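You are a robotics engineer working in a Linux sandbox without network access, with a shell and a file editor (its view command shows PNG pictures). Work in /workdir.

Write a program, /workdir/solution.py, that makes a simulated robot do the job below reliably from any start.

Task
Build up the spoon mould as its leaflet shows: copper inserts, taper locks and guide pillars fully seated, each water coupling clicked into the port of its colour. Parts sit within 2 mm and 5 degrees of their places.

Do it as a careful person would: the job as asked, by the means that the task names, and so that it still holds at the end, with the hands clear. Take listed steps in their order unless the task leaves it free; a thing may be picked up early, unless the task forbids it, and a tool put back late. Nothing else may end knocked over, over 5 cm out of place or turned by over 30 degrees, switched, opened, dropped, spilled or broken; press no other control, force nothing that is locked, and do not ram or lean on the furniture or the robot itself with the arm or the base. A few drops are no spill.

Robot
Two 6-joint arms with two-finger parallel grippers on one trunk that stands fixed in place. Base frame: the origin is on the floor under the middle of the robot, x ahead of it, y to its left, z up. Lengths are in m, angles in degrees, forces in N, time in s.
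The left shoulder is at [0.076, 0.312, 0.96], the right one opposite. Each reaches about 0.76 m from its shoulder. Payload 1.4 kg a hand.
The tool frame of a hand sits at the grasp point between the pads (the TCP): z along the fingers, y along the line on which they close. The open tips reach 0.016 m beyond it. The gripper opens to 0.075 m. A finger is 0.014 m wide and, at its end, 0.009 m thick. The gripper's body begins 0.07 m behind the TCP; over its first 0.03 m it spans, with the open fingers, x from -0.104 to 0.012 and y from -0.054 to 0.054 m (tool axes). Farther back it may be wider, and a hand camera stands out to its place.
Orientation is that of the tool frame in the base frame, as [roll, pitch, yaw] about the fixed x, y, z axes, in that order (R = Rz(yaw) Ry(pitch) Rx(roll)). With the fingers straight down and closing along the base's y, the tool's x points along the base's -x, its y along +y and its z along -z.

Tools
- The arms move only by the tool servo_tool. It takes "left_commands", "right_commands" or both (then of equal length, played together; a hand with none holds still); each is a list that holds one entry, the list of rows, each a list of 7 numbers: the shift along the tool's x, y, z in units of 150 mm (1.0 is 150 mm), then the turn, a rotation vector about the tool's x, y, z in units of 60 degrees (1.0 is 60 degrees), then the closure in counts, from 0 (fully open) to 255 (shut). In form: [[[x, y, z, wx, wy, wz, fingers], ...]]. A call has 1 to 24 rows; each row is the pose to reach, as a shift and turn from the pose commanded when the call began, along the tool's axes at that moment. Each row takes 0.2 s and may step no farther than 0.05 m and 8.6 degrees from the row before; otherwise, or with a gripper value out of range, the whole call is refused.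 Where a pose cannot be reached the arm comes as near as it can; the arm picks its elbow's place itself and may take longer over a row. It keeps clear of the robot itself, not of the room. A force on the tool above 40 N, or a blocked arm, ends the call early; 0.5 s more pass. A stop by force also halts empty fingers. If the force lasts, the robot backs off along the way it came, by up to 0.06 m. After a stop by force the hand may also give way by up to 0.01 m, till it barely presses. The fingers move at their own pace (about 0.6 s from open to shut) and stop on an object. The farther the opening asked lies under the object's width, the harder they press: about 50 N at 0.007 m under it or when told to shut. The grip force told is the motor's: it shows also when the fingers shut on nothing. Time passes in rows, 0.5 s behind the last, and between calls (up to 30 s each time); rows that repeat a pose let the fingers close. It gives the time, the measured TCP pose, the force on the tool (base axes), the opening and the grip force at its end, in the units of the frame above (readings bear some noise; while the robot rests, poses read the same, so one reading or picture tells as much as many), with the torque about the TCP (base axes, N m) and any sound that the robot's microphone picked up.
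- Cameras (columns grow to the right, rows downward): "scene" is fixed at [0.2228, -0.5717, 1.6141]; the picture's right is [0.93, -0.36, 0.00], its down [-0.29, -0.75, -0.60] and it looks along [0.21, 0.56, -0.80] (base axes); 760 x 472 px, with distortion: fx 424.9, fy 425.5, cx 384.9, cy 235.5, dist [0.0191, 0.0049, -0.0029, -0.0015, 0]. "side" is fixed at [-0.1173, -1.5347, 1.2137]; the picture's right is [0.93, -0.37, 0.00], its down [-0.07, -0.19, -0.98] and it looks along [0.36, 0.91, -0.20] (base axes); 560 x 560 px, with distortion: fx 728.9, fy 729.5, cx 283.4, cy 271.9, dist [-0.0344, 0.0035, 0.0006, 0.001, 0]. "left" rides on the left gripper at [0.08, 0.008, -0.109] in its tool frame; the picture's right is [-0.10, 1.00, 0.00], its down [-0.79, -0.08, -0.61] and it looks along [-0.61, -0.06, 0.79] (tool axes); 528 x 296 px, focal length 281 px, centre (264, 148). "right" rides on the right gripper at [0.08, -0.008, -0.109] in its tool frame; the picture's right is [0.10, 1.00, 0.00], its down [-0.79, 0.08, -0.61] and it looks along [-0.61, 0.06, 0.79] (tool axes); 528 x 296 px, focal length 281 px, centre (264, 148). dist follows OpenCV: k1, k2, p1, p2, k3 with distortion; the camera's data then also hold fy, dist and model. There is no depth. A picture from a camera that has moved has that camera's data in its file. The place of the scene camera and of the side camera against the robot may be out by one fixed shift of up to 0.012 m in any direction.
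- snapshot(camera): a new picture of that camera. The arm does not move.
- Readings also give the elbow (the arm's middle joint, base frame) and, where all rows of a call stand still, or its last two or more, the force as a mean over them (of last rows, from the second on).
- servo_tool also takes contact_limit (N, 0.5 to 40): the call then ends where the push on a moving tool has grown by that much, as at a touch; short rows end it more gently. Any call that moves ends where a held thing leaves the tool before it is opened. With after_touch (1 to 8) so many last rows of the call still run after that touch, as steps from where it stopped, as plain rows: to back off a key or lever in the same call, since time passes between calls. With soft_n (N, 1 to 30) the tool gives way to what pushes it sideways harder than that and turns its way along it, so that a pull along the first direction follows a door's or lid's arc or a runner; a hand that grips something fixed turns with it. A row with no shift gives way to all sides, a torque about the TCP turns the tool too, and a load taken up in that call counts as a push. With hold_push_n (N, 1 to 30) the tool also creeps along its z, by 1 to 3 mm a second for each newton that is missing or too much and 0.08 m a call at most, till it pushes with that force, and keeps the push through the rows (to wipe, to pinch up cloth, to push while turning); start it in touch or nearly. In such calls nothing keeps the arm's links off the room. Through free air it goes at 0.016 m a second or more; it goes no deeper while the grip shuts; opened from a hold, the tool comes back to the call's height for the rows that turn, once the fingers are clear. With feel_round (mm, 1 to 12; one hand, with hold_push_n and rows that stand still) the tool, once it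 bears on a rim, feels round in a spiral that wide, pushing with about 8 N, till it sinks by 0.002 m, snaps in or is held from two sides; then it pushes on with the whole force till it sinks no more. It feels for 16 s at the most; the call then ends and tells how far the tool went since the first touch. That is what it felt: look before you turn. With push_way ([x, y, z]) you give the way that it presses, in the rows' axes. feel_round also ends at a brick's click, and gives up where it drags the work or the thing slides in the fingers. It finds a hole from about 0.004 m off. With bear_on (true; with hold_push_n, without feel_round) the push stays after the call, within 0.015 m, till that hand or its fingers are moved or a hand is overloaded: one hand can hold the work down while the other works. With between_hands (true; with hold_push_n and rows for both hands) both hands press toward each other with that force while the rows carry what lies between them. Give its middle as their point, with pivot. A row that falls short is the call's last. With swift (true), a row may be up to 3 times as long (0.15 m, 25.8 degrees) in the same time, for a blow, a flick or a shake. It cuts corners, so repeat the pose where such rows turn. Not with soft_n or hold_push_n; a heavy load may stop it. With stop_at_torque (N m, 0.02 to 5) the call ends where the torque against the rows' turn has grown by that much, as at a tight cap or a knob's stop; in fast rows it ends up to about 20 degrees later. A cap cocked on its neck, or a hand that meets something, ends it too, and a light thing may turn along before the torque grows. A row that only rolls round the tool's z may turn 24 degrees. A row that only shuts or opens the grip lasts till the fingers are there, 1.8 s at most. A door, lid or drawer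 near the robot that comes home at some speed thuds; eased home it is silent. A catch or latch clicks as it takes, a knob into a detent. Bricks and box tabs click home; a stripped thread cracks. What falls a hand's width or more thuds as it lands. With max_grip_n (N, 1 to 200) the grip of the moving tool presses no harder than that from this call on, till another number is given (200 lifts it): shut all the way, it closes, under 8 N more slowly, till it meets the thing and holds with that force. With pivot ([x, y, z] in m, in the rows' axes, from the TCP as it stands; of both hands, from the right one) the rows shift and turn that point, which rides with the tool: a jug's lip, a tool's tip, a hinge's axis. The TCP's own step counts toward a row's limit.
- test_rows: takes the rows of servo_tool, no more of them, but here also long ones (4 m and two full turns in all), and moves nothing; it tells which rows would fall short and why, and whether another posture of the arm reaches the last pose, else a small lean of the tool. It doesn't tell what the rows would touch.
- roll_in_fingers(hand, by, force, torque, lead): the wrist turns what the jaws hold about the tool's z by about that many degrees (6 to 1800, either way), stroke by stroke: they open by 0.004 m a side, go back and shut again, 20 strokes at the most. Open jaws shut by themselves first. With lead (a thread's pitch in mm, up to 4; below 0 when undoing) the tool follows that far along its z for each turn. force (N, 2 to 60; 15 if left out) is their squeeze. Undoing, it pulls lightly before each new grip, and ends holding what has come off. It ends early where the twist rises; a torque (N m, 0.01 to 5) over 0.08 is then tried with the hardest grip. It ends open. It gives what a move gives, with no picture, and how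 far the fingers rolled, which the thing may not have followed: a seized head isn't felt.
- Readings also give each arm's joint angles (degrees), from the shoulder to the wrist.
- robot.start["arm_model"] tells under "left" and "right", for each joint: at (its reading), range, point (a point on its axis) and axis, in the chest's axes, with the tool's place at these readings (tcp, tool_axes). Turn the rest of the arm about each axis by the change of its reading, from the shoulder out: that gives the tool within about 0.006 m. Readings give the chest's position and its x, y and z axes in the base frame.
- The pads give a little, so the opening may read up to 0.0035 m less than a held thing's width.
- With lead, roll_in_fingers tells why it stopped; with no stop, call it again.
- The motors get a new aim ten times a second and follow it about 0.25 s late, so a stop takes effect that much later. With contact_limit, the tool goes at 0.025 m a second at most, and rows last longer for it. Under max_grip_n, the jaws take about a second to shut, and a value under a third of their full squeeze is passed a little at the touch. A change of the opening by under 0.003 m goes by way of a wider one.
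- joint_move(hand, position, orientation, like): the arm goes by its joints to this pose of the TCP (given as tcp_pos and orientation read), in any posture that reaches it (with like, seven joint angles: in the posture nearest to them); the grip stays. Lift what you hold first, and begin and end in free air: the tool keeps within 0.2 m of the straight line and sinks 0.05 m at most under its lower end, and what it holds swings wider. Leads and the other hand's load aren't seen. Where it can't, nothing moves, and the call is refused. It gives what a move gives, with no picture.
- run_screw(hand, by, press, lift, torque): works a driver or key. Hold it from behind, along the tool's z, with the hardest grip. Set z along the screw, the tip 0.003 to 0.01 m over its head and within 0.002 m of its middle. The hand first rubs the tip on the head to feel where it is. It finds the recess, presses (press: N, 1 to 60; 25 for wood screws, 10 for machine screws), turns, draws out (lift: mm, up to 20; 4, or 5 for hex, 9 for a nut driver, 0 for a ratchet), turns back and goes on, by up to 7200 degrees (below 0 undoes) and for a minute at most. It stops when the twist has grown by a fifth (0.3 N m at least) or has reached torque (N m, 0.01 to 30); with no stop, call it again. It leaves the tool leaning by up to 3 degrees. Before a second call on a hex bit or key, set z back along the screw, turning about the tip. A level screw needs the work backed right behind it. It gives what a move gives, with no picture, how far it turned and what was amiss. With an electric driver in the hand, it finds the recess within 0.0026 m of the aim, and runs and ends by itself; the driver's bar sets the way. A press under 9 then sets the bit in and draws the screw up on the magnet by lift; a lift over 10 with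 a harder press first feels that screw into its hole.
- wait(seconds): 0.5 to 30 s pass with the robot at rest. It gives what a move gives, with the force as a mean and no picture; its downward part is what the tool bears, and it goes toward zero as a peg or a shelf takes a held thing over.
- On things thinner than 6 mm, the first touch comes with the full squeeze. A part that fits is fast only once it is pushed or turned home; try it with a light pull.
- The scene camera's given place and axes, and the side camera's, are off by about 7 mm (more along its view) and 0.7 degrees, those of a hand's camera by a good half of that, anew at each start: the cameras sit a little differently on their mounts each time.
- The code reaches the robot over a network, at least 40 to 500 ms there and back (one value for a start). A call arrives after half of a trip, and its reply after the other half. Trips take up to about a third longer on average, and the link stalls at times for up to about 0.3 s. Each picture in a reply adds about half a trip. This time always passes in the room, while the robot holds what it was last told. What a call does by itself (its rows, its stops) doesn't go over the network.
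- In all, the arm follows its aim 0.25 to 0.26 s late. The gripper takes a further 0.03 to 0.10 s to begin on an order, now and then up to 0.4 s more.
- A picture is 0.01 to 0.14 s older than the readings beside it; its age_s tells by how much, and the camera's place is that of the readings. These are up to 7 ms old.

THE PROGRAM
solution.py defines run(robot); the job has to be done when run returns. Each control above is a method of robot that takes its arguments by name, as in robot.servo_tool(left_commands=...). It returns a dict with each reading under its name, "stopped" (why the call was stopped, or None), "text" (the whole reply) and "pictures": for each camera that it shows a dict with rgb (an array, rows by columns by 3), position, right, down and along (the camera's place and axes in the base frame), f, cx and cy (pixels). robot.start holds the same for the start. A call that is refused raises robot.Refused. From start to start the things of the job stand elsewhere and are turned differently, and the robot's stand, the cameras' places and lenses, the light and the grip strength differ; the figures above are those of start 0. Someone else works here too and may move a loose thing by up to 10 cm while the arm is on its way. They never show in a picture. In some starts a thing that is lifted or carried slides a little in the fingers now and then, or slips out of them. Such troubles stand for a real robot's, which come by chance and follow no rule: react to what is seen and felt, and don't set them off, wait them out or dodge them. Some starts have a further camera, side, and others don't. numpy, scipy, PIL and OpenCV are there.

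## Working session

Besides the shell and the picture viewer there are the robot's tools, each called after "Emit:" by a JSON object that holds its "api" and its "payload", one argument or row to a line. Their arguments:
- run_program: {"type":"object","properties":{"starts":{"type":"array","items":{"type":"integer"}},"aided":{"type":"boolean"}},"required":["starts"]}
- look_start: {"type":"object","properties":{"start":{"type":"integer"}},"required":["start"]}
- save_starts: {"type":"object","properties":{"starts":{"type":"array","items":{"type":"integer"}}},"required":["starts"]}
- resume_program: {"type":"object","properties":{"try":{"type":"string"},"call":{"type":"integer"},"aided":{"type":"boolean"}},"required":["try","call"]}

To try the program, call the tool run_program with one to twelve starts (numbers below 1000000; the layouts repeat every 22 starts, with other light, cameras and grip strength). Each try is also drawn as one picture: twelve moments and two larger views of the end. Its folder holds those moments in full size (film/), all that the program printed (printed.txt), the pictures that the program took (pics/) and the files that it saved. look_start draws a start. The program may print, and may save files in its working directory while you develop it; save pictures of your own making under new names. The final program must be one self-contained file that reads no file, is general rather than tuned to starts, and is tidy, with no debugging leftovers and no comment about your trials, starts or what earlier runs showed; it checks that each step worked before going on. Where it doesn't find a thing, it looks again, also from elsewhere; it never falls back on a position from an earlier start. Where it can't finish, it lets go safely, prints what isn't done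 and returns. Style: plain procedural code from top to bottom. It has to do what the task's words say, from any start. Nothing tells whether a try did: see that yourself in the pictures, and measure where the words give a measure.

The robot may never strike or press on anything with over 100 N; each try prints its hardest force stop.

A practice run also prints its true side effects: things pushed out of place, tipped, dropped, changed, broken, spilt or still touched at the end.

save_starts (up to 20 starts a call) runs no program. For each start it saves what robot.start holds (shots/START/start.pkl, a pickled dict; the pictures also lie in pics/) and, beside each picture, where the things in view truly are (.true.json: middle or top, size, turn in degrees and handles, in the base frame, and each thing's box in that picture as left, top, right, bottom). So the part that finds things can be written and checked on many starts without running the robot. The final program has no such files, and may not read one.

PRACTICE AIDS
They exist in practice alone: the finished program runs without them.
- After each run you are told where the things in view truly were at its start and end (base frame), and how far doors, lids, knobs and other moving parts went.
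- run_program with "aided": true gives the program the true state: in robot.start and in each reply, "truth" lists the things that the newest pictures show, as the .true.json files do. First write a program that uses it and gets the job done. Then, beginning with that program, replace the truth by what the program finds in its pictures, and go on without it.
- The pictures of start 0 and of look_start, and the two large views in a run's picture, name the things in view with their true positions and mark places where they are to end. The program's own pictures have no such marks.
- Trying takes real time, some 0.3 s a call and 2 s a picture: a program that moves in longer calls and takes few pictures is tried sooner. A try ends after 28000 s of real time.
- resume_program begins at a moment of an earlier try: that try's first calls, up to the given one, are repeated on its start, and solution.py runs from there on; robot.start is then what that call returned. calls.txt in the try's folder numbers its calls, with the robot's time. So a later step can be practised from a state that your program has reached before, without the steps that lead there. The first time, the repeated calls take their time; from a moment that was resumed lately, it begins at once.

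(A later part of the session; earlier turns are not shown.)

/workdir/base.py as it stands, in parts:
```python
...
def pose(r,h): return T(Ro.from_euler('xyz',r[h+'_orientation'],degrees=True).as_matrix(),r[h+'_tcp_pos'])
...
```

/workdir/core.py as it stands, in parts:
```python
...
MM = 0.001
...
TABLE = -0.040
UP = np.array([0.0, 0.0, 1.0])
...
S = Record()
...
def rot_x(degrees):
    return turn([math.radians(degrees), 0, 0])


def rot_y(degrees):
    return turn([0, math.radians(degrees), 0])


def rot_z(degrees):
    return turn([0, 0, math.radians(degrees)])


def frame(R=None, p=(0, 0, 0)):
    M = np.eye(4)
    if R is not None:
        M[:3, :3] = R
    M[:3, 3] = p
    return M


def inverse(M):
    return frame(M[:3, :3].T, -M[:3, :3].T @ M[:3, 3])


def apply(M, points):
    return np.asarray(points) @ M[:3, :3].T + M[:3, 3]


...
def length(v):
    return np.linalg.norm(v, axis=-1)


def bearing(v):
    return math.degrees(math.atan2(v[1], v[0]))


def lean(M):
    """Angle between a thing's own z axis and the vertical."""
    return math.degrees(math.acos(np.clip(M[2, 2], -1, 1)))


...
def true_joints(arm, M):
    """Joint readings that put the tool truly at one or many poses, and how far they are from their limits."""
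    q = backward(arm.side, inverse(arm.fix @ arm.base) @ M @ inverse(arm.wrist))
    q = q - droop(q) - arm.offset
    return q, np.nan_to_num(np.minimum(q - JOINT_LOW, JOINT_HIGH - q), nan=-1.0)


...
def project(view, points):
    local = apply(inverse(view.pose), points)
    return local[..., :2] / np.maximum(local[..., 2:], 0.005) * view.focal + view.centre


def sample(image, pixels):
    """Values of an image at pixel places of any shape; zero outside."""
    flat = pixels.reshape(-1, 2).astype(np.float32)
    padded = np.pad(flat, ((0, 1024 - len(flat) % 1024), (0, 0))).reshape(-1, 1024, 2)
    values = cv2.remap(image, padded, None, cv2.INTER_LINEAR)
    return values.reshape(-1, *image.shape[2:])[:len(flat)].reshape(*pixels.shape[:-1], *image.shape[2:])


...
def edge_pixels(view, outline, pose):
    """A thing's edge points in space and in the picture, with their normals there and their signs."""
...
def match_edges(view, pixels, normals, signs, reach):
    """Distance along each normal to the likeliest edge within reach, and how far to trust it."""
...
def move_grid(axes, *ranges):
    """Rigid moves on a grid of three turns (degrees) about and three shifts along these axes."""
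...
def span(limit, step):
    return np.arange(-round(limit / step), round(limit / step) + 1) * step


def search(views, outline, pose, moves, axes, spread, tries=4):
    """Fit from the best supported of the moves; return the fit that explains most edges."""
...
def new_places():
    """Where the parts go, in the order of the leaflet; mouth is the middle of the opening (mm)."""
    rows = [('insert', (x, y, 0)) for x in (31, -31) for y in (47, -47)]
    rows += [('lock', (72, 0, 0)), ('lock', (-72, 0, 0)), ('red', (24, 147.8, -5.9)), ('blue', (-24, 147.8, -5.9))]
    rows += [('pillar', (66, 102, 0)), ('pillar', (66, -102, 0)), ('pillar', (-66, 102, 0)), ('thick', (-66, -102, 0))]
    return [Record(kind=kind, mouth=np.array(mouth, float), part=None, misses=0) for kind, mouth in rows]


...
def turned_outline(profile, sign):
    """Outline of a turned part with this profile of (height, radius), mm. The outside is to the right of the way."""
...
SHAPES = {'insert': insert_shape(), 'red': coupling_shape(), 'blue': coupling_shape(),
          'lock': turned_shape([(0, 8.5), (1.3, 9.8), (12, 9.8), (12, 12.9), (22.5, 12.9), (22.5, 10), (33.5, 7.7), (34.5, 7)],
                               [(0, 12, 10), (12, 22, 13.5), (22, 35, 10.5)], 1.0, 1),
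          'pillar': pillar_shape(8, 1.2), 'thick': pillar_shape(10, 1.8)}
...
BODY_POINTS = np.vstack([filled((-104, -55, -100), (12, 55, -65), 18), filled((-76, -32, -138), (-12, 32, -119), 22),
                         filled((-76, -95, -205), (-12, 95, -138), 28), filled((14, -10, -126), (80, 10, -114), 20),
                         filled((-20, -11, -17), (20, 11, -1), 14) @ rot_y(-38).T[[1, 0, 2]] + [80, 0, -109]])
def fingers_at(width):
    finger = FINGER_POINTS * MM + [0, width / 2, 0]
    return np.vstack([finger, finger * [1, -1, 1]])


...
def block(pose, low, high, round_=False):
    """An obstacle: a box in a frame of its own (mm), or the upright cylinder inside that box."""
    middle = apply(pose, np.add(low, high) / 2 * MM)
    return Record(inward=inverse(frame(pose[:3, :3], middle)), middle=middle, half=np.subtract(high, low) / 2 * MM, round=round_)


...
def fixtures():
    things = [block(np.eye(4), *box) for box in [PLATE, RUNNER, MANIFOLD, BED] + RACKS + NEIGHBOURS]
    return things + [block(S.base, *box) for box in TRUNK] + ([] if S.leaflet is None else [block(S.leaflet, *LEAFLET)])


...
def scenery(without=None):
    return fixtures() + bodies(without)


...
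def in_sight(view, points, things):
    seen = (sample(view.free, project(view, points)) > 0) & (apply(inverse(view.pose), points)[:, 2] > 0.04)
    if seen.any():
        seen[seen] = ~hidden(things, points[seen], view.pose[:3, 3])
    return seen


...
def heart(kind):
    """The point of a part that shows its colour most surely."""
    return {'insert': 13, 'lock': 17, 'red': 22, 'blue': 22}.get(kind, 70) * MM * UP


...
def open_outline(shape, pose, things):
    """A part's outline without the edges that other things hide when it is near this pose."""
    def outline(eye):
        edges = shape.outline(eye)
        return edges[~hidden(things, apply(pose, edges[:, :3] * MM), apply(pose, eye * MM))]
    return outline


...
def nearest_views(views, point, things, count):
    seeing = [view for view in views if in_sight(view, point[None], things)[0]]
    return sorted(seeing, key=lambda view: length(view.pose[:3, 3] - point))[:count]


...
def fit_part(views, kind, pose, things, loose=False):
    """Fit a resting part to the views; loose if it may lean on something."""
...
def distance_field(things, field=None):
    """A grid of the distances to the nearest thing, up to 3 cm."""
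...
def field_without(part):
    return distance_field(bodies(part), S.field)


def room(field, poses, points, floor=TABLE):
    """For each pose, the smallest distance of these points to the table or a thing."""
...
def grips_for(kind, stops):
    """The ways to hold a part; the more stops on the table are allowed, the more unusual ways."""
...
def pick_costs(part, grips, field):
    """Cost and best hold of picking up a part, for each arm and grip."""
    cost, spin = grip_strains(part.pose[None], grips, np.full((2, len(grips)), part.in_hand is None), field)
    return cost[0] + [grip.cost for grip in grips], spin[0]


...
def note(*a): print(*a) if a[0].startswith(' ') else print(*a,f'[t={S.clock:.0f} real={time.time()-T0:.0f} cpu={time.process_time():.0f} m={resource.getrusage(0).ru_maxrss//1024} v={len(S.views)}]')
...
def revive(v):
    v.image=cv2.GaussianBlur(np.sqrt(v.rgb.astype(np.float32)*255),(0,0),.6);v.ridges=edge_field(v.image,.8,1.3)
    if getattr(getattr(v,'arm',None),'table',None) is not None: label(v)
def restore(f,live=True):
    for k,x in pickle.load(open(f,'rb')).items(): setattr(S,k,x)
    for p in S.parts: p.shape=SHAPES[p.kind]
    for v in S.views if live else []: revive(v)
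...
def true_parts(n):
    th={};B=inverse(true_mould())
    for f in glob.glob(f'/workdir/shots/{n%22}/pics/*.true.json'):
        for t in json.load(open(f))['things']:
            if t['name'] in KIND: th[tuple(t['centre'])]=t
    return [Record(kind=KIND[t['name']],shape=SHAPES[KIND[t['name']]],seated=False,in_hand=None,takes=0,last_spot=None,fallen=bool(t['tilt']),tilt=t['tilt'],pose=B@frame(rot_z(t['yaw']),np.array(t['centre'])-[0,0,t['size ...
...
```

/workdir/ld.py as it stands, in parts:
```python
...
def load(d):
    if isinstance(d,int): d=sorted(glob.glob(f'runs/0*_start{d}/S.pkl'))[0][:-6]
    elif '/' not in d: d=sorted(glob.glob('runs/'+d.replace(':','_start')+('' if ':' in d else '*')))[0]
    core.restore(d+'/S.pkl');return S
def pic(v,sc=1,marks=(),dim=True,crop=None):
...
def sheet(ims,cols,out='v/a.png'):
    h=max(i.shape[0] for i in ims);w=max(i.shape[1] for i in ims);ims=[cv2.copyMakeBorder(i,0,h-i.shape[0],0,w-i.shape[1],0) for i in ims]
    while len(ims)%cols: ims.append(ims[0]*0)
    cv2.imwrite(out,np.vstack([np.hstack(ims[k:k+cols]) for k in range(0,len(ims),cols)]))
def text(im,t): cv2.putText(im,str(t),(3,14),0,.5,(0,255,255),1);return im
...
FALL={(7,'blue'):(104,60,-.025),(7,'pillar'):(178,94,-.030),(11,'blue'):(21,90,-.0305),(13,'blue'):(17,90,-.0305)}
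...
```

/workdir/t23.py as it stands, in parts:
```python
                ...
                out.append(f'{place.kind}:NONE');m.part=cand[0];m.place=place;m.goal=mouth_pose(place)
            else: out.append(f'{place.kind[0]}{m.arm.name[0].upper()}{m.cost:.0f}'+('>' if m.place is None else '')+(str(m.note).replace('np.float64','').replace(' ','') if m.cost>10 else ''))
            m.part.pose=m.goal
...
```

View /workdir/v/a.png

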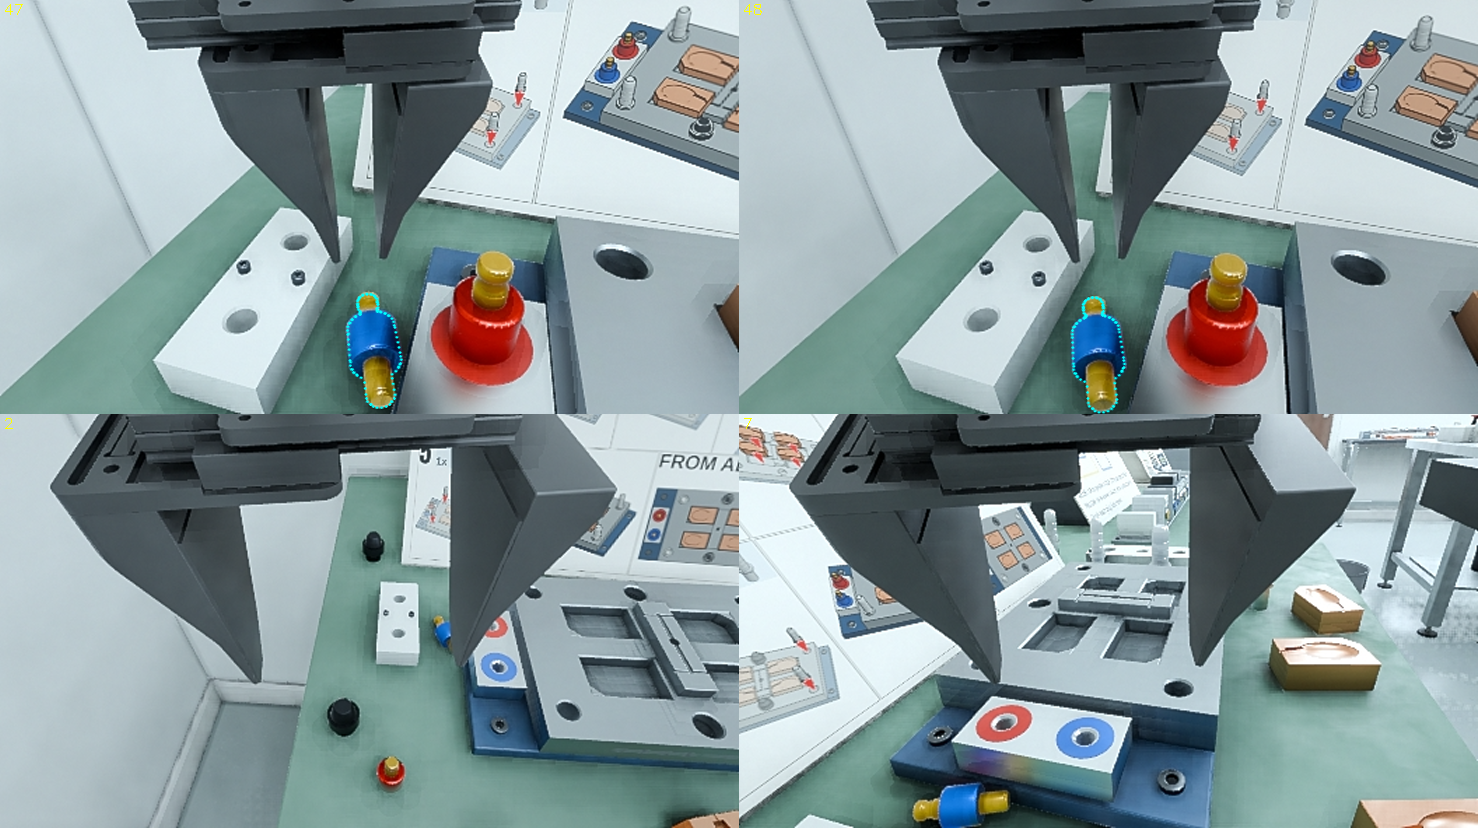

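```bash
cd /workdir && cat > t52.py <<'EOF'
from ld import *
R=[]
for d in glob.glob('runs/025*'):
    s=pickle.load(open(d+'/S.pkl','rb'))
    for l in s['log']:
        if l[0]=='follow' and not l[7]:
            _,name,last,aim,q,way,run,w=l
            if (run[1:4]>0.7).all(): R.append(np.r_[q,aim-q,way,run])
R=np.array(R);print(len(R))
for lo,hi in((20,42),(42,50),(50,60),(60,80),(80,110),(110,170)):
  for small in (1,0):
    m=(R[:,2]>lo)&(R[:,2]<=hi)&((R[:,20]<1.5)==small)
    if m.sum()<5: continue
    X=R[m];dev=[]
    for j in (1,2,3):
        e=X[:,6+j].copy()
        for w in(1,-1):
            k=X[:,12+j]==w
            if k.any(): e[k]-=np.median(e[k])
        dev.append(e)
    dev=np.array(dev);print(lo,hi,'small' if small else 'big  ',m.sum(),'sd',dev.std(1),'corr12,23',np.corrcoef(dev)[[0,1],[1,2]],'med lead',[round(np.median((X[:,6+j]*X[:,12+j])),2) for j in(0,1,2,3,4,5)])
EOF
python t52.py
cat > t53.py <<'EOF'
from ld import *
core.restore('runs/025_start121/S.pkl',False);S.field=distance_field(fixtures())
p=[p for p in S.parts if p.kind=='blue'][0];print(p.pose,bearing(p.pose[:3,2]),lean(p.pose))
for q in S.parts:
    if 'pillar' in q.kind or q.kind=='thick': q.pose=None
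f=field_without(p);G=grips_for('blue',3)
for fl in (S.failures,[]):
    S.failures=fl
    c,s=pick_costs(p,G,f);print(np.sort(c.ravel())[:5],[G[i%len(G)].note for i in np.argsort(c.ravel())[:5]])
for g in G:
    if g.note!='ends' and g.note[2]==41.5 and 60<g.note[1]<140:
        H=p.pose@g.holds;k=np.flatnonzero((np.abs(H[:,2,1])<.2)&(H[:,2,2]<-.2))
        print(g.note,room(f,H[k],fingers_at(g.width+.01),TABLE-.006)/MM,room(f,H[k],BODY_POINTS*MM)/MM,true_joints(S.arms[0],H[k])[1].min(1))
EOF
python t53.py
```

```text
608
20 42 small 24 sd [0.53 1.09 0.57] corr12,23 [-0.72 -0.89] med lead [0.63, 2.21, 0.47, 1.24, 1.22, 0.87]
20 42 big   21 sd [0.97 1.24 0.72] corr12,23 [-0.66 -0.92] med lead [0.16, 1.7, 0.68, 1.75, 0.96, 0.72]
42 50 small 36 sd [0.25 0.5  0.33] corr12,23 [-0.5  -0.81] med lead [0.55, 1.88, 0.64, 1.25, 1.24, 0.84]
42 50 big   37 sd [0.3  0.61 0.42] corr12,23 [-0.91 -0.83] med lead [0.0, 1.98, 1.0, 1.46, 1.05, 0.67]
50 60 small 39 sd [0.57 0.58 0.29] corr12,23 [-0.82 -0.59] med lead [0.58, 1.96, 0.58, 1.12, 1.23, 0.93]
50 60 big   64 sd [0.51 0.7  0.8 ] corr12,23 [-0.11 -0.78] med lead [0.0, 2.07, 1.18, 1.5, 0.8, 0.61]
60 80 small 37 sd [0.29 0.43 0.34] corr12,23 [-0.74 -0.84] med lead [0.59, 1.68, 0.92, 1.27, 1.2, 0.82]
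60 80 big   67 sd [0.32 0.52 0.43] corr12,23 [-0.7  -0.74] med lead [0.23, 1.75, 1.16, 1.39, 1.01, 0.93]
80 110 small 40 sd [0.32 0.25 0.26] corr12,23 [-0.07 -0.54] med lead [0.54, 1.55, 0.78, 1.23, 1.2, 0.9]
80 110 big   139 sd [0.5  0.34 0.43] corr12,23 [-0.22 -0.54] med lead [0.42, 1.47, 1.02, 1.41, 1.19, 0.92]
110 170 small 58 sd [0.22 0.22 0.22] corr12,23 [-0.45 -0.59] med lead [0.57, 1.36, 0.79, 1.28, 1.21, 0.85]
110 170 big   46 sd [0.24 0.31 0.38] corr12,23 [-0.35 -0.55] med lead [0.44, 1.27, 0.76, 1.61, 1.16, 0.89]
[[ 0.01 -0.41  0.91  0.01]
 [ 0.01  0.91  0.41  0.18]
 [-1.    0.    0.01 -0.03]
 [ 0.    0.    0.    1.  ]] 24.088734750707484 89.37948917276057
[inf inf inf inf inf] [(0, -40.0, 23.5), (0, -35.0, 23.5), (0, -30.0, 23.5), (0, -25.0, 23.5), (0, -20.0, 23.5)]
[inf inf inf inf inf] [(0, -40.0, 23.5), (0, -35.0, 23.5), (0, -30.0, 23.5), (0, -25.0, 23.5), (0, -20.0, 23.5)]
(0, 62.5, 41.5) [ -8.61 -11.71  -8.  ] [-23.03 -27.   -18.66] [-1. -1. -1.]
(0, 65.0, 41.5) [ -8.  -10.3  -8. ] [-19.7  -24.16 -15.06] [-1. -1. -1.]
(0, 67.5, 41.5) [-8.   -7.36 -8.  ] [-16.2  -20.96 -11.3 ] [-1. -1. -1.]
(0, 70.0, 41.5) [-8.   -7.15 -8.  ] [-12.53 -17.6   -7.37] [-1. -1. -1.]
(0, 72.5, 41.5) [-7.26 -7.1  -8.  ] [ -8.71 -14.08  -3.28] [-1. -1. -1.]
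(0, 75.0, 41.5) [-7.11 -6.92 -8.  ] [ -4.73 -10.4    0.95] [-1. -1. -1.]
(0, 77.5, 41.5) [-7.11 -6.19 -7.21] [-0.6  -6.57  5.32] [-1. -1. -1.]
(0, 80.0, 41.5) [-7.1  -5.53 -7.12] [ 3.65 -2.59  9.83] [-1. -1. -1.]
(0, 90.0, 41.5) [-5.46 -5.13 -6.6 ] [21.89 14.56 30.  ] [-1. -1. -1.]
(0, 100.0, 41.5) [-5.1  -3.86 -5.53] [20.01 17.31 24.43] [11.69 -1.   27.99]
(0, 110.0, 41.5) [-3.92 -3.49 -5.24] [11.09  7.72 15.96] [38.79 26.19 48.38]
(0, 120.0, 41.5) [-3.49 -3.23 -4.15] [ 5.86  5.17 10.05] [55.12 46.34 58.41]
```

```bash
cd /workdir && cat > t54.py <<'EOF'
from ld import *
def ends(views,pose,things):
    # mean outward offset (mm) of the flanks of either end against a plain 4.5 mm rod
    out=[]
    for z0,z1 in((3.5,12),(34,42.5)):
        o=open_outline(Record(outline=turned_outline([(0,4.5),(14,4.5),(14,9.4),(32,9.4),(32,4.5),(46,4.5)],0)),pose,things)
        res=[]
        for v in views:
            eye=apply(inverse(pose),v.pose[:3,3])/MM;e=o(eye)
            k=(np.abs(e[:,5])>.9)&(e[:,2]>z0-1)&(e[:,2]<z1+1)
            P,U,N,sg=edge_pixels(v,o,pose)
            g,w=match_edges(v,U,N,sg,2.5);d=length(P-v.pose[:3,3])/v.focal[0]/MM
            side=np.sign(np.cross(e[:,:3]*[1,1,0],eye*[1,1,0])[:,2]);w=w*k*(sample(v.free,U)>0)
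            if all((w[side==s]>.3).sum()>1 for s in(1,-1)):
                res.append((np.mean([np.median((g*d)[(side==s)&(w>.3)]) for s in(1,-1)]),d.mean()))
        out.append(res)
    return out
def snug(views,pose,things,s):
    o=open_outline(SHAPES['red'],pose,things);t=0;n=0
    for v in views:
        P,U,N,sg=edge_pixels(v,o,pose);g,w=match_edges(v,U,N,sg,2);z=apply(inverse(pose),P)[:,2]/MM
        k=(sample(v.free,U)>0)&(np.abs(z-23)>9.5);t+=(w*np.exp(-.5*(g/s)**2))[k].sum();n+=k.sum()
    return t/max(n,1)
for run,n in eval(sys.argv[1]):
    load(run);V=[v for v in S.views[:int(sys.argv[2])]];parts=S.parts;sv=S.views
    if n==11: S.base=inverse(frame(None,[.525,0,.78]))
    T=true_parts(n);S.parts=T;S.places=new_places()
    for p in T:
        if p.tilt:
            c=apply(p.pose,[0,0,.011 if p.kind=='blue' else .01]);b=FALL[n,p.kind]
            R=rot_z(b[0])@rot_y(b[1]);p.pose=frame(R,np.r_[c[:2],b[2]]-R[:,2]*p.shape.height/2)
    for p in T:
        if p.kind in('red','blue'):
            th=scenery(p);F=[fit_part(V,p.kind,p.pose,th,True)];c=frame(p=UP*.023);F.append(fit_part(V,p.kind,F[0].pose@c@frame(rot_x(180))@inverse(c),th,True))
            near=nearest_views(V,apply(F[0].pose,heart('red')),th,8)
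            print(run,p.kind,p.fallen,'merit',[round(f.merit,2) for f in F],'snug',[[round(snug(near,f.pose,th,s),2) for f in F] for s in(.35,.6)],[' '.join(f'{a:.1f}@{b:.1f}' for a,b in r) for r in ends(near,F[0].pose,th)])
EOF
python t54.py "[('025:117',7),('025:121',11),('025:123',13),('025:115',5),('025:120',10),('025:124',14),('018:117',7),('019:121',11),('018:123',13)]" 19 2>&1 | sed 's/np.float64//g'
```

```text
025:117 blue True merit [0.74, 0.73] snug [[0.47, 0.47], [0.65, 0.63]] ['-0.0@0.8 -0.4@1.0 -0.6@1.1 0.6@1.4 -1.1@1.4', '-0.5@0.8 0.4@1.0 -0.5@1.1 0.1@1.4 0.1@1.4 -1.3@1.9']
025:117 red False merit [0.82, 0.84] snug [[0.53, 0.54], [0.71, 0.7]] ['-0.5@1.0 -0.7@1.0 -0.3@1.0 -0.3@1.4 -0.6@1.5 -0.6@1.6', '-1.8@1.0 -0.9@1.0 -0.6@1.4 -1.0@1.5 -1.2@1.6']
025:121 red False merit [0.85, 0.84] snug [[0.63, 0.57], [0.81, 0.79]] ['-0.6@1.8', '-0.7@1.8']
025:121 blue True merit [0.78, 0.76] snug [[0.41, 0.44], [0.61, 0.61]] ['0.6@0.8 0.8@0.8 0.8@0.9 0.6@1.1 1.1@1.5', '0.2@0.8 0.3@0.8 0.2@0.9 0.1@1.1 0.3@1.5']
025:123 red False merit [0.72, 0.8] snug [[0.76, 0.66], [0.85, 0.82]] ['-0.7@2.0', '-1.2@2.0']
025:123 blue True merit [0.75, 0.74] snug [[0.34, 0.33], [0.54, 0.48]] ['0.7@0.9 0.8@1.1 1.2@1.2 0.7@1.3 1.0@2.1', '0.3@0.9 -0.6@1.1 0.6@1.2 0.5@1.3']
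025:115 blue False merit [0.73, 0.69] snug [[0.42, 0.39], [0.58, 0.53]] ['-0.1@1.1 -0.1@1.1 0.5@1.1 -0.2@1.8', '-1.7@1.1 -0.3@1.1 -1.0@1.8']
025:115 red False merit [0.8, 0.74] snug [[0.49, 0.44], [0.68, 0.61]] ['-0.9@1.1 -0.3@1.5 -0.9@1.9', '-1.3@1.1 -1.2@1.5 -1.1@1.9 -1.5@1.9 -0.3@2.1']
025:120 red False merit [0.86, 0.85] snug [[0.58, 0.55], [0.76, 0.72]] ['-0.0@1.8 -0.2@1.9', '1.0@1.9']
025:120 blue False merit [0.89, 0.83] snug [[0.69, 0.52], [0.84, 0.68]] ['', '-1.0@1.1 -1.3@1.1 -1.4@1.3 -0.9@1.4 -1.1@1.4 -1.8@1.4 -0.6@1.5 -1.0@1.6']
025:124 red False merit [0.8, 0.78] snug [[0.56, 0.57], [0.74, 0.75]] ['-0.4@1.1 -0.4@1.4 -1.0@1.5', '-1.0@1.1 -1.1@1.4']
025:124 blue False merit [0.77, 0.81] snug [[0.53, 0.49], [0.68, 0.68]] ['0.0@0.8 -0.7@1.8 -0.5@1.9 -0.4@2.2 -0.4@2.5', '-1.4@1.9 -1.1@2.5']
018:117 blue True merit [0.75, 0.71] snug [[0.51, 0.46], [0.67, 0.62]] ['-0.0@0.8 -0.5@1.0 -0.1@1.1 -0.0@1.4 -2.0@1.4', '-0.7@0.8 0.4@1.0 -0.4@1.1 0.3@1.4 -0.3@1.4 -1.3@1.9']
018:117 red False merit [0.81, 0.85] snug [[0.56, 0.53], [0.73, 0.7]] ['-0.6@0.9 -0.5@1.0 -0.4@1.0 -0.2@1.4 -0.6@1.5 -0.6@1.6', '-1.2@0.9 -1.2@1.0 -1.1@1.5 -0.0@1.6 -1.0@1.6']
019:121 red False merit [0.52, 0.52] snug [[0.19, 0.26], [0.33, 0.39]] ['1.7@1.8', '-1.8@1.8']
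019:121 blue True merit [0.75, 0.74] snug [[0.44, 0.39], [0.63, 0.57]] ['0.8@0.8 0.6@1.1 0.8@1.5', '0.2@0.8 0.1@1.1 0.6@1.5']
Traceback (most recent call last):
  File "/workdir/t54.py", line 25, in <module>
    load(run);V=[v for v in S.views[:int(sys.argv[2])]];parts=S.parts;sv=S.views
    ~~~~^^^^^
  File "/workdir/ld.py", line 8, in load
    core.restore(d+'/S.pkl');return S
    ~~~~~~~~~~~~^^^^^^^^^^^^
  File "/workdir/core.py", line 2024, in restore
    for k,x in pickle.load(open(f,'rb')).items(): setattr(S,k,x)
                           ~~~~^^^^^^^^
FileNotFoundError: [Errno 2] No such file or directory: 'runs/018_start123/S.pkl'
```

```bash
cd /workdir && cat > t55.py <<'EOF'
from ld import *
ims=[]
for run,spot,rng in (('025:117',(24,196.7,-25),range(0,19)),('025:121',(31.5,185,-31),range(0,18)),('025:123',(125,168,-31),range(0,18)),('025:117',(106,243,-30.5),range(48,60))):
    load(run);P=np.array(spot)*MM
    V=nearest_views([S.views[i] for i in rng],P,fixtures(),5)
    for v in V+[V[-1]]*(5-len(V)):
        d=length(v.pose[:3,3]-P);ims.append(text(pic(v,d*18,[],False,(project(v,P),290,230)),f'{run} {d:.2f}'))
sheet(ims,5)
EOF
python t55.py
```

```text
(no output)
```

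View /workdir/v/a.png

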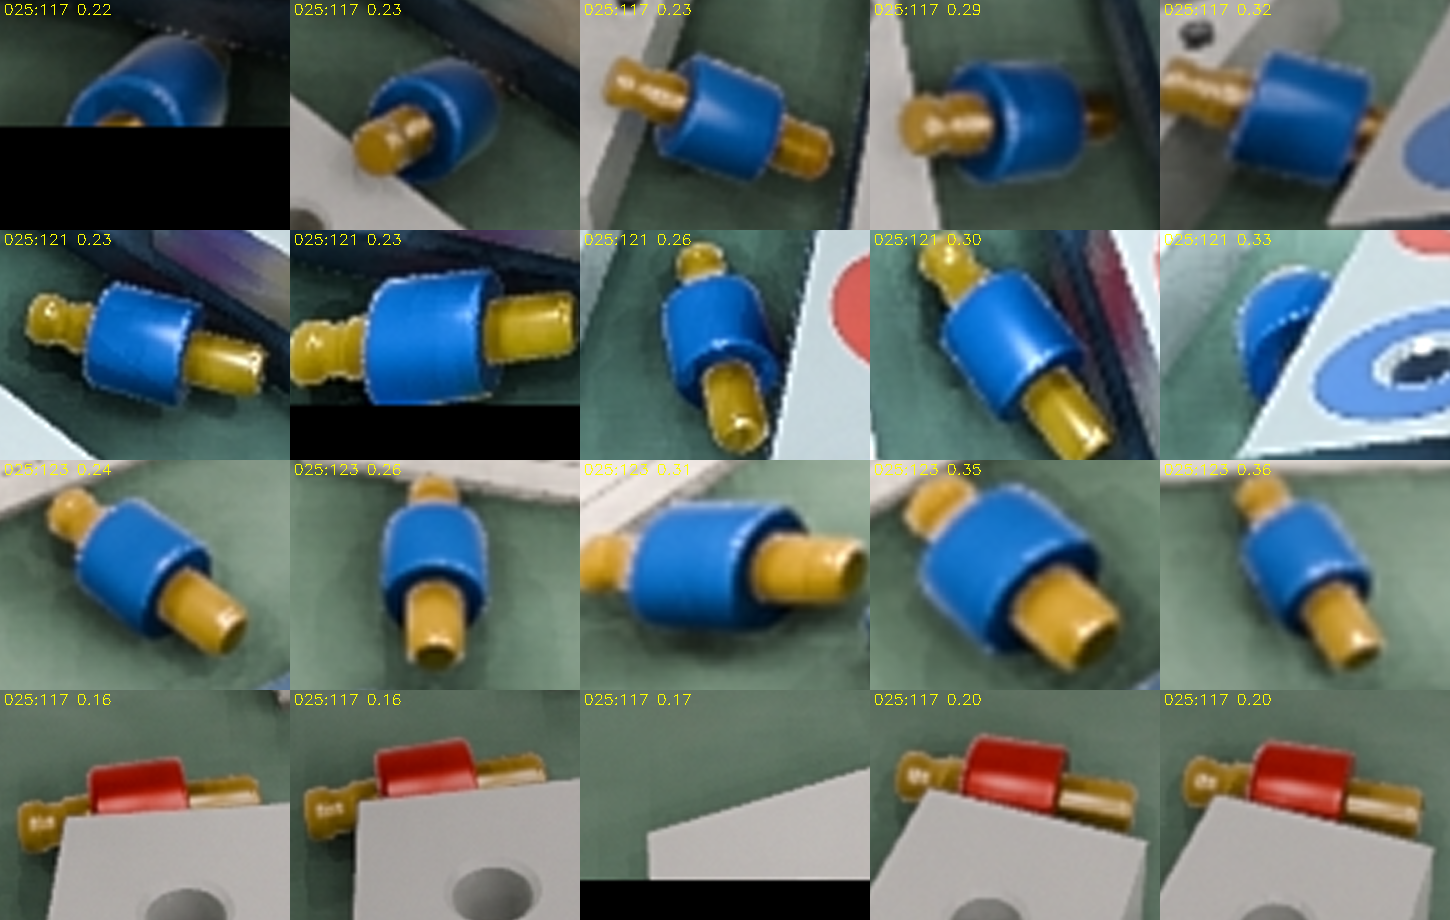

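```bash
cd /workdir && cat > t56.py <<'EOF'
from ld import *
def roughness(view,pose,things,way):
    eye=apply(inverse(pose),view.pose[:3,3])
    spokes=np.array([rot_z(bearing(eye)+a)[:,0] for a in(-75,-45,-15,15,45,75)])
    local=(4.2*spokes[:,None]+UP*(23+way*np.arange(12.5,20.6,1.0))[:,None])*MM
    pts=apply(pose,local)
    seen=in_sight(view,pts.reshape(-1,3),things+[block(pose,(-9.5,-9.5,13),(9.5,9.5,33))]).reshape(local.shape[:2])
    val=sample(view.image,project(view,pts));pair=seen[:,2:]&seen[:,:-2]
    px=length(project(view,pts[:,2:])-project(view,pts[:,:-2]))
    ch=length(val[:,2:]-val[:,:-2])
    return ch[pair].sum(),pair.sum(),px.mean()
for run,n,rng in eval(sys.argv[1]):
    load(run);V=[S.views[i] for i in rng]
    if n==11: S.base=inverse(frame(None,[.525,0,.78]))
    T=true_parts(n);S.parts=T;S.places=new_places()
    for p in T:
        if p.tilt:
            c=apply(p.pose,[0,0,.011 if p.kind=='blue' else .01]);b=FALL[n,p.kind]
            R=rot_z(b[0])@rot_y(b[1]);p.pose=frame(R,np.r_[c[:2],b[2]]-R[:,2]*p.shape.height/2)
    for p in T:
        if p.kind in('red','blue'):
            th=scenery(p);f=fit_part(V,p.kind,p.pose,th,True)
            near=nearest_views(V,apply(f.pose,heart('red')),th,5)
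            o=[]
            for v in near:
                a,b=roughness(v,f.pose,th,-1),roughness(v,f.pose,th,1)
                o.append(f'[{a[2]:.1f}px {a[0]/max(a[1],1):.0f}({a[1]}) {b[0]/max(b[1],1):.0f}({b[1]})]')
            print(run,p.kind,'F' if p.fallen else 'u',*o)
EOF
python t56.py "[('025:117',7,range(19)),('025:117',7,range(70,81)),('025:121',11,range(18)),('025:121',11,[47]),('025:123',13,range(18)),('025:115',5,range(19)),('025:120',10,range(19)),('025:124',14,range(19)),('018:117',7,range(19)),('019:121',11,range(18))]" 2>&1 | sed 's/np.float64//g'
```

```text
025:117 blue F [1.6px 0(0) 0(0)] [1.1px 0(0) 17(42)] [2.3px 21(42) 17(42)] [1.5px 19(21) 11(42)] [2.0px 67(2) 12(42)]
025:117 red u [2.0px 13(27) 20(42)] [1.5px 11(22) 17(28)] [1.5px 12(30) 22(42)] [1.0px 12(12) 20(42)] [1.4px 20(41) 16(37)]
025:117 blue F [0.9px 0(0) 14(42)] [0.9px 0(0) 13(42)] [0.4px 0(0) 7(42)] [1.3px 0(0) 20(42)] [1.4px 0(0) 22(42)]
025:117 red u [2.4px 2(23) 3(42)] [2.3px 3(23) 3(42)] [2.6px 26(25) 20(42)] [1.5px 1(30) 33(42)] [1.6px 1(34) 18(42)]
025:121 red u [0.7px 0(0) 20(42)] [0.7px 0(0) 18(42)] [1.0px 17(29) 26(42)]
025:121 blue F [2.6px 21(42) 29(42)] [2.9px 14(42) 28(42)] [1.9px 14(42) 45(25)] [2.2px 19(42) 21(41)] [0.9px 26(8) 0(0)]
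025:121 red u
025:121 blue F [3.9px 19(42) 56(30)]
025:123 red u [0.5px 0(0) 12(42)] [1.0px 13(29) 22(42)]
025:123 blue F [2.3px 11(42) 24(30)] [1.7px 10(42) 43(15)] [2.1px 9(42) 28(24)] [1.6px 9(42) 36(25)] [1.4px 9(42) 25(28)]
025:115 blue u [2.5px 32(33) 31(32)] [2.0px 28(30) 23(42)] [2.1px 47(28) 41(42)] [0.6px 0(0) 15(42)] [1.0px 17(30) 20(42)]
025:115 red u [1.9px 10(38) 25(42)] [0.7px 0(0) 25(42)] [0.9px 0(0) 20(42)] [1.7px 19(42) 31(42)] [1.1px 17(16) 19(42)]
025:120 red u [2.5px 0(0) 39(22)] [0.8px 0(0) 18(42)] [0.7px 0(0) 20(42)] [1.3px 14(39) 22(20)] [1.0px 14(34) 22(42)]
025:120 blue u [1.5px 0(0) 17(42)] [1.4px 0(0) 26(42)] [1.2px 0(0) 16(42)] [1.3px 0(0) 16(42)] [1.1px 0(0) 19(42)]
025:124 red u [2.2px 17(27) 0(0)] [1.7px 15(37) 29(42)] [0.9px 0(0) 22(42)] [1.0px 13(3) 24(42)] [1.0px 14(5) 20(42)]
025:124 blue u [2.0px 27(19) 33(35)] [0.7px 0(0) 15(42)] [0.7px 0(0) 13(42)] [1.0px 14(29) 17(40)] [1.1px 15(31) 19(42)]
018:117 blue F [2.3px 22(42) 18(42)] [1.1px 0(0) 16(42)] [1.5px 20(20) 13(42)] [2.0px 61(4) 14(42)] [1.6px 23(38) 16(42)]
018:117 red u [2.0px 12(27) 19(42)] [1.5px 12(22) 14(28)] [1.5px 9(30) 19(42)] [1.0px 11(12) 19(42)] [1.4px 15(41) 15(32)]
Traceback (most recent call last):
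  File "/workdir/t56.py", line 13, in <module>
    load(run);V=[S.views[i] for i in rng]
                 ~~~~~~~^^^
IndexError: list index out of range
```

```bash
cd /workdir && cat > t57.py <<'EOF'
from ld import *
FL=frame(rot_x(180),UP*.046)
def snug(v,pose,o,s):
    P,U,N,sg=edge_pixels(v,o,pose);g,w=match_edges(v,U,N,sg,2);z=apply(inverse(pose),P)[:,2]/MM
    k=(sample(v.free,U)>0)&(np.abs(z-23)>9.5);return (w*np.exp(-.5*(g/s)**2))[k].sum()/max(k.sum(),1),k.sum()
for run in sorted(glob.glob(sys.argv[1])):
    core.restore(run+'/S.pkl',False);print(run)
    for i,v in enumerate(S.views):
        if not hasattr(v,'state'): continue
        for p,(a,b,c) in zip(S.parts,pickle.loads(v.state)): p.pose,p.seated,p.in_hand=a,b,c
        for p in S.parts:
            if p.kind in('red','blue') and p.pose is not None and not p.seated:
                mid=apply(p.pose,UP*.023);d=length(mid-v.pose[:3,3]);u=project(v,mid)
                if d<.2 and 30<u[0]<500 and 10<u[1]<290 and (p.in_hand is not None or lean(p.pose)>20):
                    revive(v);th=scenery(p);ax=frame(p=mid);F=[];pose=p.pose
                    for k in range(2):
                        o=open_outline(p.shape,pose,th)
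                        f=search([v],o,pose,move_grid(ax,0,0,0,span(.002,.002),span(.002,.002),span(.002,.002)),ax,[1,1,1,.0015,.0015,.0015],2);F.append((f,snug(v,f.pose,o,.6)));pose=f.pose@FL
                    print('  ',i,p.kind,'held' if p.in_hand is not None else 'lying',f'lean {lean(p.pose):.0f} d {d:.2f}',*[f'| {f.share:.2f} ({f.count}) snug {s[0]:.2f} ({s[1]})' for f,s in F])
EOF
python t57.py "runs/025*"
```

```text
runs/025_start115
   48 red held lean 2 d 0.15 | 0.76 (46) snug 0.70 (28) | 0.82 (39) snug 0.83 (25)
   52 blue held lean 2 d 0.15 | 0.69 (51) snug 0.62 (31) | 0.75 (40) snug 0.76 (24)
runs/025_start117
   53 red lying lean 94 d 0.16 | 0.77 (60) snug 0.63 (40) | 0.72 (65) snug 0.71 (44)
   58 red lying lean 93 d 0.16 | 0.69 (61) snug 0.56 (40) | 0.72 (69) snug 0.63 (49)
   59 red held lean 90 d 0.14 | 0.63 (70) snug 0.37 (30) | 0.82 (68) snug 0.59 (28)
   60 red lying lean 90 d 0.18 | 0.45 (101) snug 0.42 (58) | 0.65 (101) snug 0.53 (58)
   61 red lying lean 91 d 0.17 | 0.76 (105) snug 0.54 (61) | 0.73 (105) snug 0.60 (61)
   66 red lying lean 89 d 0.17 | 0.79 (102) snug 0.65 (60) | 0.70 (104) snug 0.54 (61)
   67 red held lean 1 d 0.14 | 0.73 (68) snug 0.63 (25) | 0.79 (78) snug 0.53 (41)
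   69 blue lying lean 61 d 0.19 | 0.81 (80) snug 0.61 (47) | 0.65 (66) snug 0.72 (36)
   70 blue lying lean 61 d 0.17 | 0.87 (39) snug 0.00 (0) | 0.92 (37) snug 0.00 (0)
   75 blue lying lean 119 d 0.16 | 0.85 (52) snug 0.77 (4) | 0.86 (56) snug 0.91 (7)
   80 blue lying lean 119 d 0.16 | 0.80 (51) snug 0.77 (4) | 0.88 (58) snug 0.80 (8)
   81 blue held lean 90 d 0.14 | 1.00 (24) snug 0.00 (0) | 1.00 (24) snug 0.00 (0)
   82 blue lying lean 90 d 0.15 | 0.83 (53) snug 0.92 (6) | 0.84 (61) snug 0.81 (10)
   87 blue lying lean 89 d 0.16 | 0.72 (61) snug 0.83 (10) | 0.72 (53) snug 0.71 (6)
   92 blue lying lean 89 d 0.16 | 0.82 (61) snug 0.65 (10) | 0.76 (50) snug 0.65 (6)
   93 blue held lean 3 d 0.15 | 0.96 (24) snug 0.00 (0) | 1.00 (22) snug 0.00 (0)
runs/025_start120
   19 blue held lean 2 d 0.15 | 0.92 (59) snug 0.81 (22) | 0.77 (78) snug 0.47 (39)
   52 red held lean 2 d 0.15 | 0.94 (68) snug 0.80 (53) | 0.91 (64) snug 0.71 (50)
   56 blue held lean 1 d 0.15 | 0.90 (80) snug 0.67 (56) | 0.69 (84) snug 0.46 (60)
runs/025_start121
   44 red held lean 2 d 0.15 | 0.92 (65) snug 0.72 (52) | 0.78 (67) snug 0.63 (52)
   47 blue lying lean 92 d 0.16 | 0.90 (102) snug 0.66 (53) | 0.79 (102) snug 0.57 (53)
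   48 blue lying lean 91 d 0.16 | 0.92 (99) snug 0.81 (48) | 0.78 (96) snug 0.47 (50)
runs/025_start123
   49 red held lean 2 d 0.14 | 0.82 (44) snug 0.66 (28) | 0.80 (40) snug 0.75 (25)
   52 blue lying lean 92 d 0.16 | 0.88 (85) snug 0.64 (36) | 0.83 (82) snug 0.67 (35)
   53 blue held lean 89 d 0.14 | 0.82 (38) snug 0.63 (19) | 0.80 (41) snug 0.67 (21)
   54 blue lying lean 90 d 0.16 | 0.74 (87) snug 0.41 (38) | 0.80 (83) snug 0.50 (34)
   55 blue lying lean 92 d 0.17 | 0.81 (101) snug 0.59 (58) | 0.83 (99) snug 0.63 (56)
   60 blue lying lean 91 d 0.18 | 0.66 (105) snug 0.47 (62) | 0.77 (105) snug 0.53 (61)
   61 blue held lean 2 d 0.14 | 0.79 (82) snug 0.69 (60) | 0.72 (82) snug 0.53 (60)
runs/025_start124
   47 red held lean 2 d 0.15 | 0.74 (80) snug 0.58 (58) | 0.76 (80) snug 0.54 (57)
   48 red held lean 2 d 0.15 | 0.84 (80) snug 0.65 (58) | 0.77 (80) snug 0.58 (57)
   52 blue held lean 2 d 0.15 | 0.94 (69) snug 0.83 (54) | 0.75 (71) snug 0.58 (54)
   53 blue held lean 1 d 0.15 | 0.96 (53) snug 0.82 (38) | 0.75 (67) snug 0.56 (49)
   54 blue held lean 2 d 0.15 | 0.94 (71) snug 0.85 (54) | 0.82 (71) snug 0.63 (54)
```

```bash
cd /workdir && cat > t58.py <<'EOF'
from ld import *
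ims=[]
for run,idx in eval(sys.argv[1]):
    core.restore('runs/'+run.replace(':','_start')+'/S.pkl',False)
    for i,k in idx:
        v=S.views[i];revive(v)
        for p,(a,b,c) in zip(S.parts,pickle.loads(v.state)): p.pose,p.seated,p.in_hand=a,b,c
        p=[p for p in S.parts if p.kind==k][0];mid=apply(p.pose,UP*.023);ax=frame(p=mid);o=open_outline(p.shape,p.pose,scenery(p))
        f=search([v],o,p.pose,move_grid(ax,0,0,0,span(.006,.002),span(.006,.002),span(.002,.002)),ax,[2,2,2,.0015,.0015,.0015],3)
        # rectified picture on the plane through the axis that faces the camera
        eye=apply(inverse(f.pose),v.pose[:3,3]);s=rot_z(bearing(eye)+90)[:,0]
        Z,Y=np.meshgrid(np.arange(-7,53,.125),np.arange(-14,14,.125))
        U=project(v,apply(f.pose,(Y[...,None]*s+Z[...,None]*UP)*MM)).astype(np.float32)
        im=cv2.remap(v.rgb,U,None,cv2.INTER_CUBIC)[:,:,::-1].copy()
        E=apply(inverse(f.pose),edge_pixels(v,o,f.pose)[0]);n=np.cross(s,UP);E=E+(eye-E)*(-(E@n)/((eye-E)@n))[:,None]
        for e in E/MM: cv2.circle(im,(int((e[2]+7)*8),int((e@s+14)*8)),1,(0,255,255),-1)
        ims.append(text(im,f'{run} {i} {f.share:.2f} el {np.degrees(np.arctan2(eye[2]-.023,length(eye[:2]))):.0f}'))
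sheet(ims,3)
EOF
python t58.py "[('025:121',[(47,'blue'),(44,'red')]),('025:123',[(55,'blue'),(60,'blue'),(61,'blue'),(49,'red')]),('025:117',[(66,'red'),(61,'red'),(59,'red'),(67,'red')]),('025:115',[(48,'red'),(52,'blue')])]"
```

```text
(no output)
```

View /workdir/v/a.png

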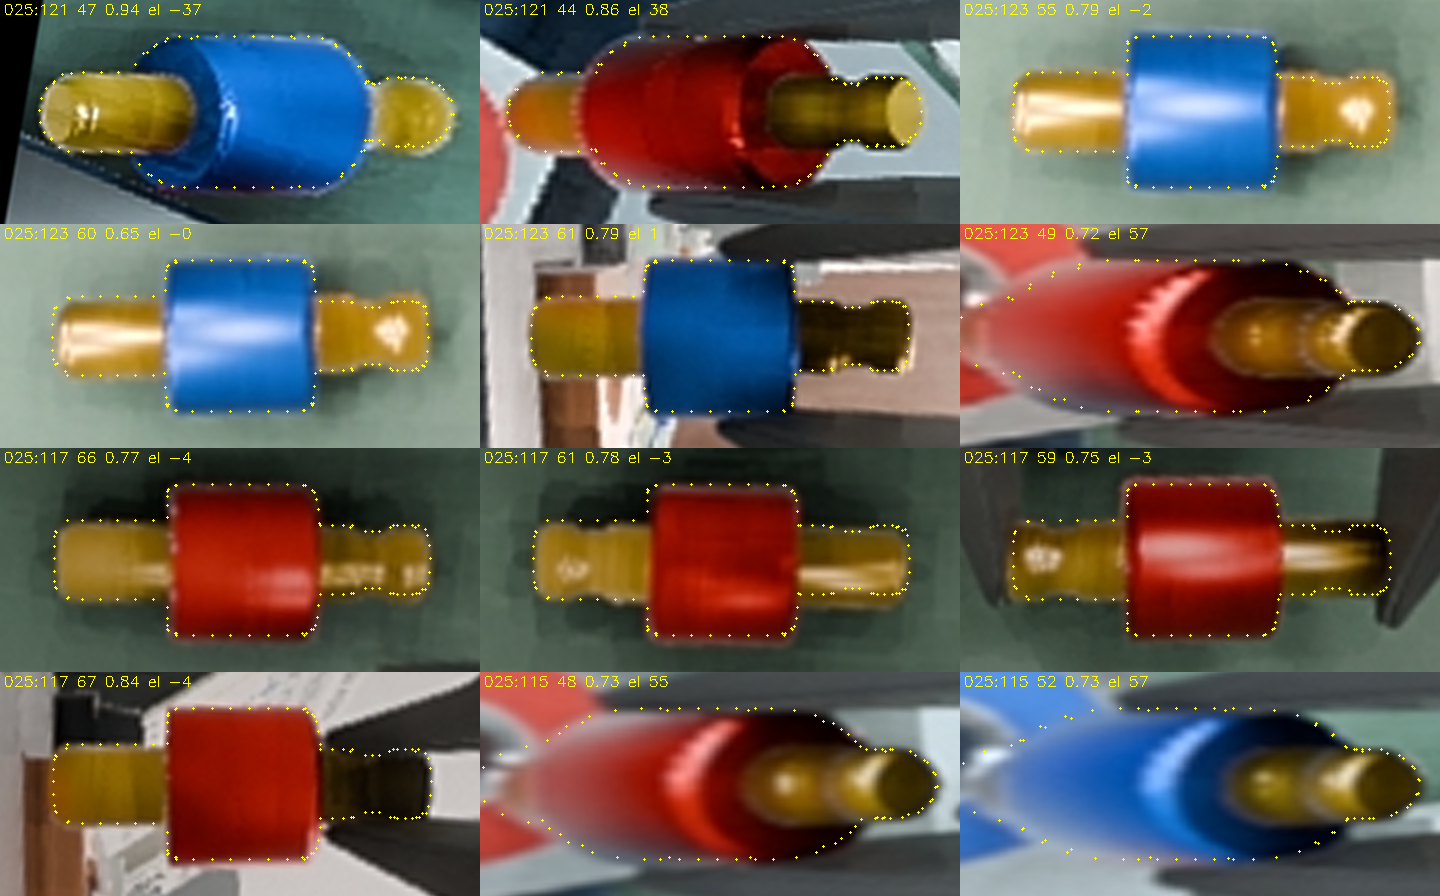

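```bash
cd /workdir && cat > t59.py <<'EOF'
from ld import *
FL=frame(rot_x(180),UP*.046)
rows=[]
for run,idx in [('025:123',[(55,'blue',0),(60,'blue',0),(61,'blue',0),(54,'blue',0)]),('025:117',[(66,'red',0),(61,'red',1),(59,'red',1),(60,'red',1)])]:
    core.restore('runs/'+run.replace(':','_start')+'/S.pkl',False)
    for i,k,fl in idx:
        v=S.views[i];revive(v)
        for p,(a,b,c) in zip(S.parts,pickle.loads(v.state)): p.pose,p.seated,p.in_hand=a,b,c
        p=[p for p in S.parts if p.kind==k][0];p.pose=p.pose@FL if fl else p.pose;mid=apply(p.pose,UP*.023);ax=frame(p=mid);o=open_outline(p.shape,p.pose,scenery(p))
        f=search([v],o,p.pose,move_grid(ax,0,0,0,span(.006,.002),span(.006,.002),span(.002,.002)),ax,[2,2,2,.0015,.0015,.0015],3)
        z=np.arange(1,46,1.)
        def rods(eye):
            out=[]
            for way in(1,-1):
                s=rot_z(bearing(eye)+way*88)[:,0];r=np.where(np.abs(z-23)<9,9.4,4.6)
                out.append(np.c_[r[:,None]*s+z[:,None]*UP,np.tile(UP*way,(len(z),1)),0*z])
            return np.vstack(out)
        P,U,N,sg=edge_pixels(v,rods,f.pose);c=project(v,apply(f.pose,np.tile(z,2)[:,None]*UP*MM));N*=np.sign(((U-c)*N).sum(1))[:,None]
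        g,w=match_edges(v,U,N,sg,3);r=np.tile(np.where(np.abs(z-23)<9,9.4,4.6),2);r=r*(1+g/length(U-c));r[w<.3]=np.nan
        rows.append(r.reshape(2,-1).mean(0))
np.set_printoptions(precision=1,linewidth=250)
R=np.array(rows);print(z[:15]);print(R[:,:15]);print(z[30:]);print(R[:,30:]);print(np.nanmedian(R,0).round(2).tolist())
EOF
python t59.py
```

```text
[ 1.  2.  3.  4.  5.  6.  7.  8.  9. 10. 11. 12. 13. 14. 15.]
[[4.5 4.6 4.6 4.6 4.6 4.6 4.5 4.4 4.4 4.3 4.3 4.3 4.3 5.1 9.5]
 [4.2 4.5 4.6 4.6 4.5 4.5 4.3 4.3 4.3 4.1 4.1 4.1 4.5 4.5 9.3]
 [4.5 4.7 4.2 4.1 4.1 4.  4.4 4.8 4.7 4.6 4.7 4.8 4.9 4.9 9.7]
 [4.3 4.9 5.  5.1 5.1 5.1 5.2 5.3 5.3 5.3 5.3 5.3 5.2 5.2 9.2]
 [4.4 4.9 5.  5.  5.1 5.1 5.  5.  5.  4.9 4.8 4.8 4.  4.5 9.4]
 [4.3 4.5 3.8 3.9 3.9 4.  4.  4.  4.  4.  4.7 4.7 4.7 4.5 9.3]
 [nan nan nan 4.6 4.5 4.5 4.5 4.4 4.2 4.3 4.4 4.4 4.7 4.6 9.3]
 [nan nan nan nan 4.5 4.4 4.1 nan 5.  4.  4.3 4.1 4.  4.8 8.7]]
[31. 32. 33. 34. 35. 36. 37. 38. 39. 40. 41. 42. 43. 44. 45.]
[[9.3 5.  5.1 5.1 5.1 5.1 5.1 3.9 4.1 4.1 4.1 4.3 4.2 4.2 4.1]
 [9.  4.8 5.  5.  4.3 4.9 4.1 4.2 3.7 3.8 4.  4.1 4.1 4.  3.8]
 [nan 4.5 4.5 4.4 4.4 4.4 4.4 4.1 3.7 3.6 3.6 4.  4.3 4.4 4.4]
 [9.  nan nan nan nan nan nan nan nan nan nan 6.1 5.  3.7 4.2]
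 [8.8 5.  3.8 3.8 3.9 4.6 3.7 3.4 3.9 4.  4.1 4.2 4.6 4.5 3.7]
 [9.1 4.5 5.  5.1 5.1 5.1 4.7 4.4 4.2 4.2 4.5 4.8 4.8 4.8 4.6]
 [9.4 4.2 4.7 4.2 4.1 4.  3.9 4.2 3.9 3.8 3.9 3.5 3.9 nan nan]
 [8.7 4.8 4.9 4.9 5.  4.8 4.6 4.4 4.  4.  4.1 4.2 4.  3.9 4.3]]
[4.34, 4.64, 4.59, 4.58, 4.54, 4.48, 4.45, 4.39, 4.55, 4.31, 4.55, 4.55, 4.56, 4.75, 9.33, 9.43, 9.43, 9.42, 9.42, 9.45, 9.27, 9.27, 9.27, 9.24, 9.26, 9.27, 9.23, 9.19, 9.13, 9.12, 8.98, 4.78, 4.89, 4.93, 4.42, 4.81, 4.41, 4.23, 3.86, 3.96, 4.07, 4.21, 4.25, 4.22, 4.22]
```

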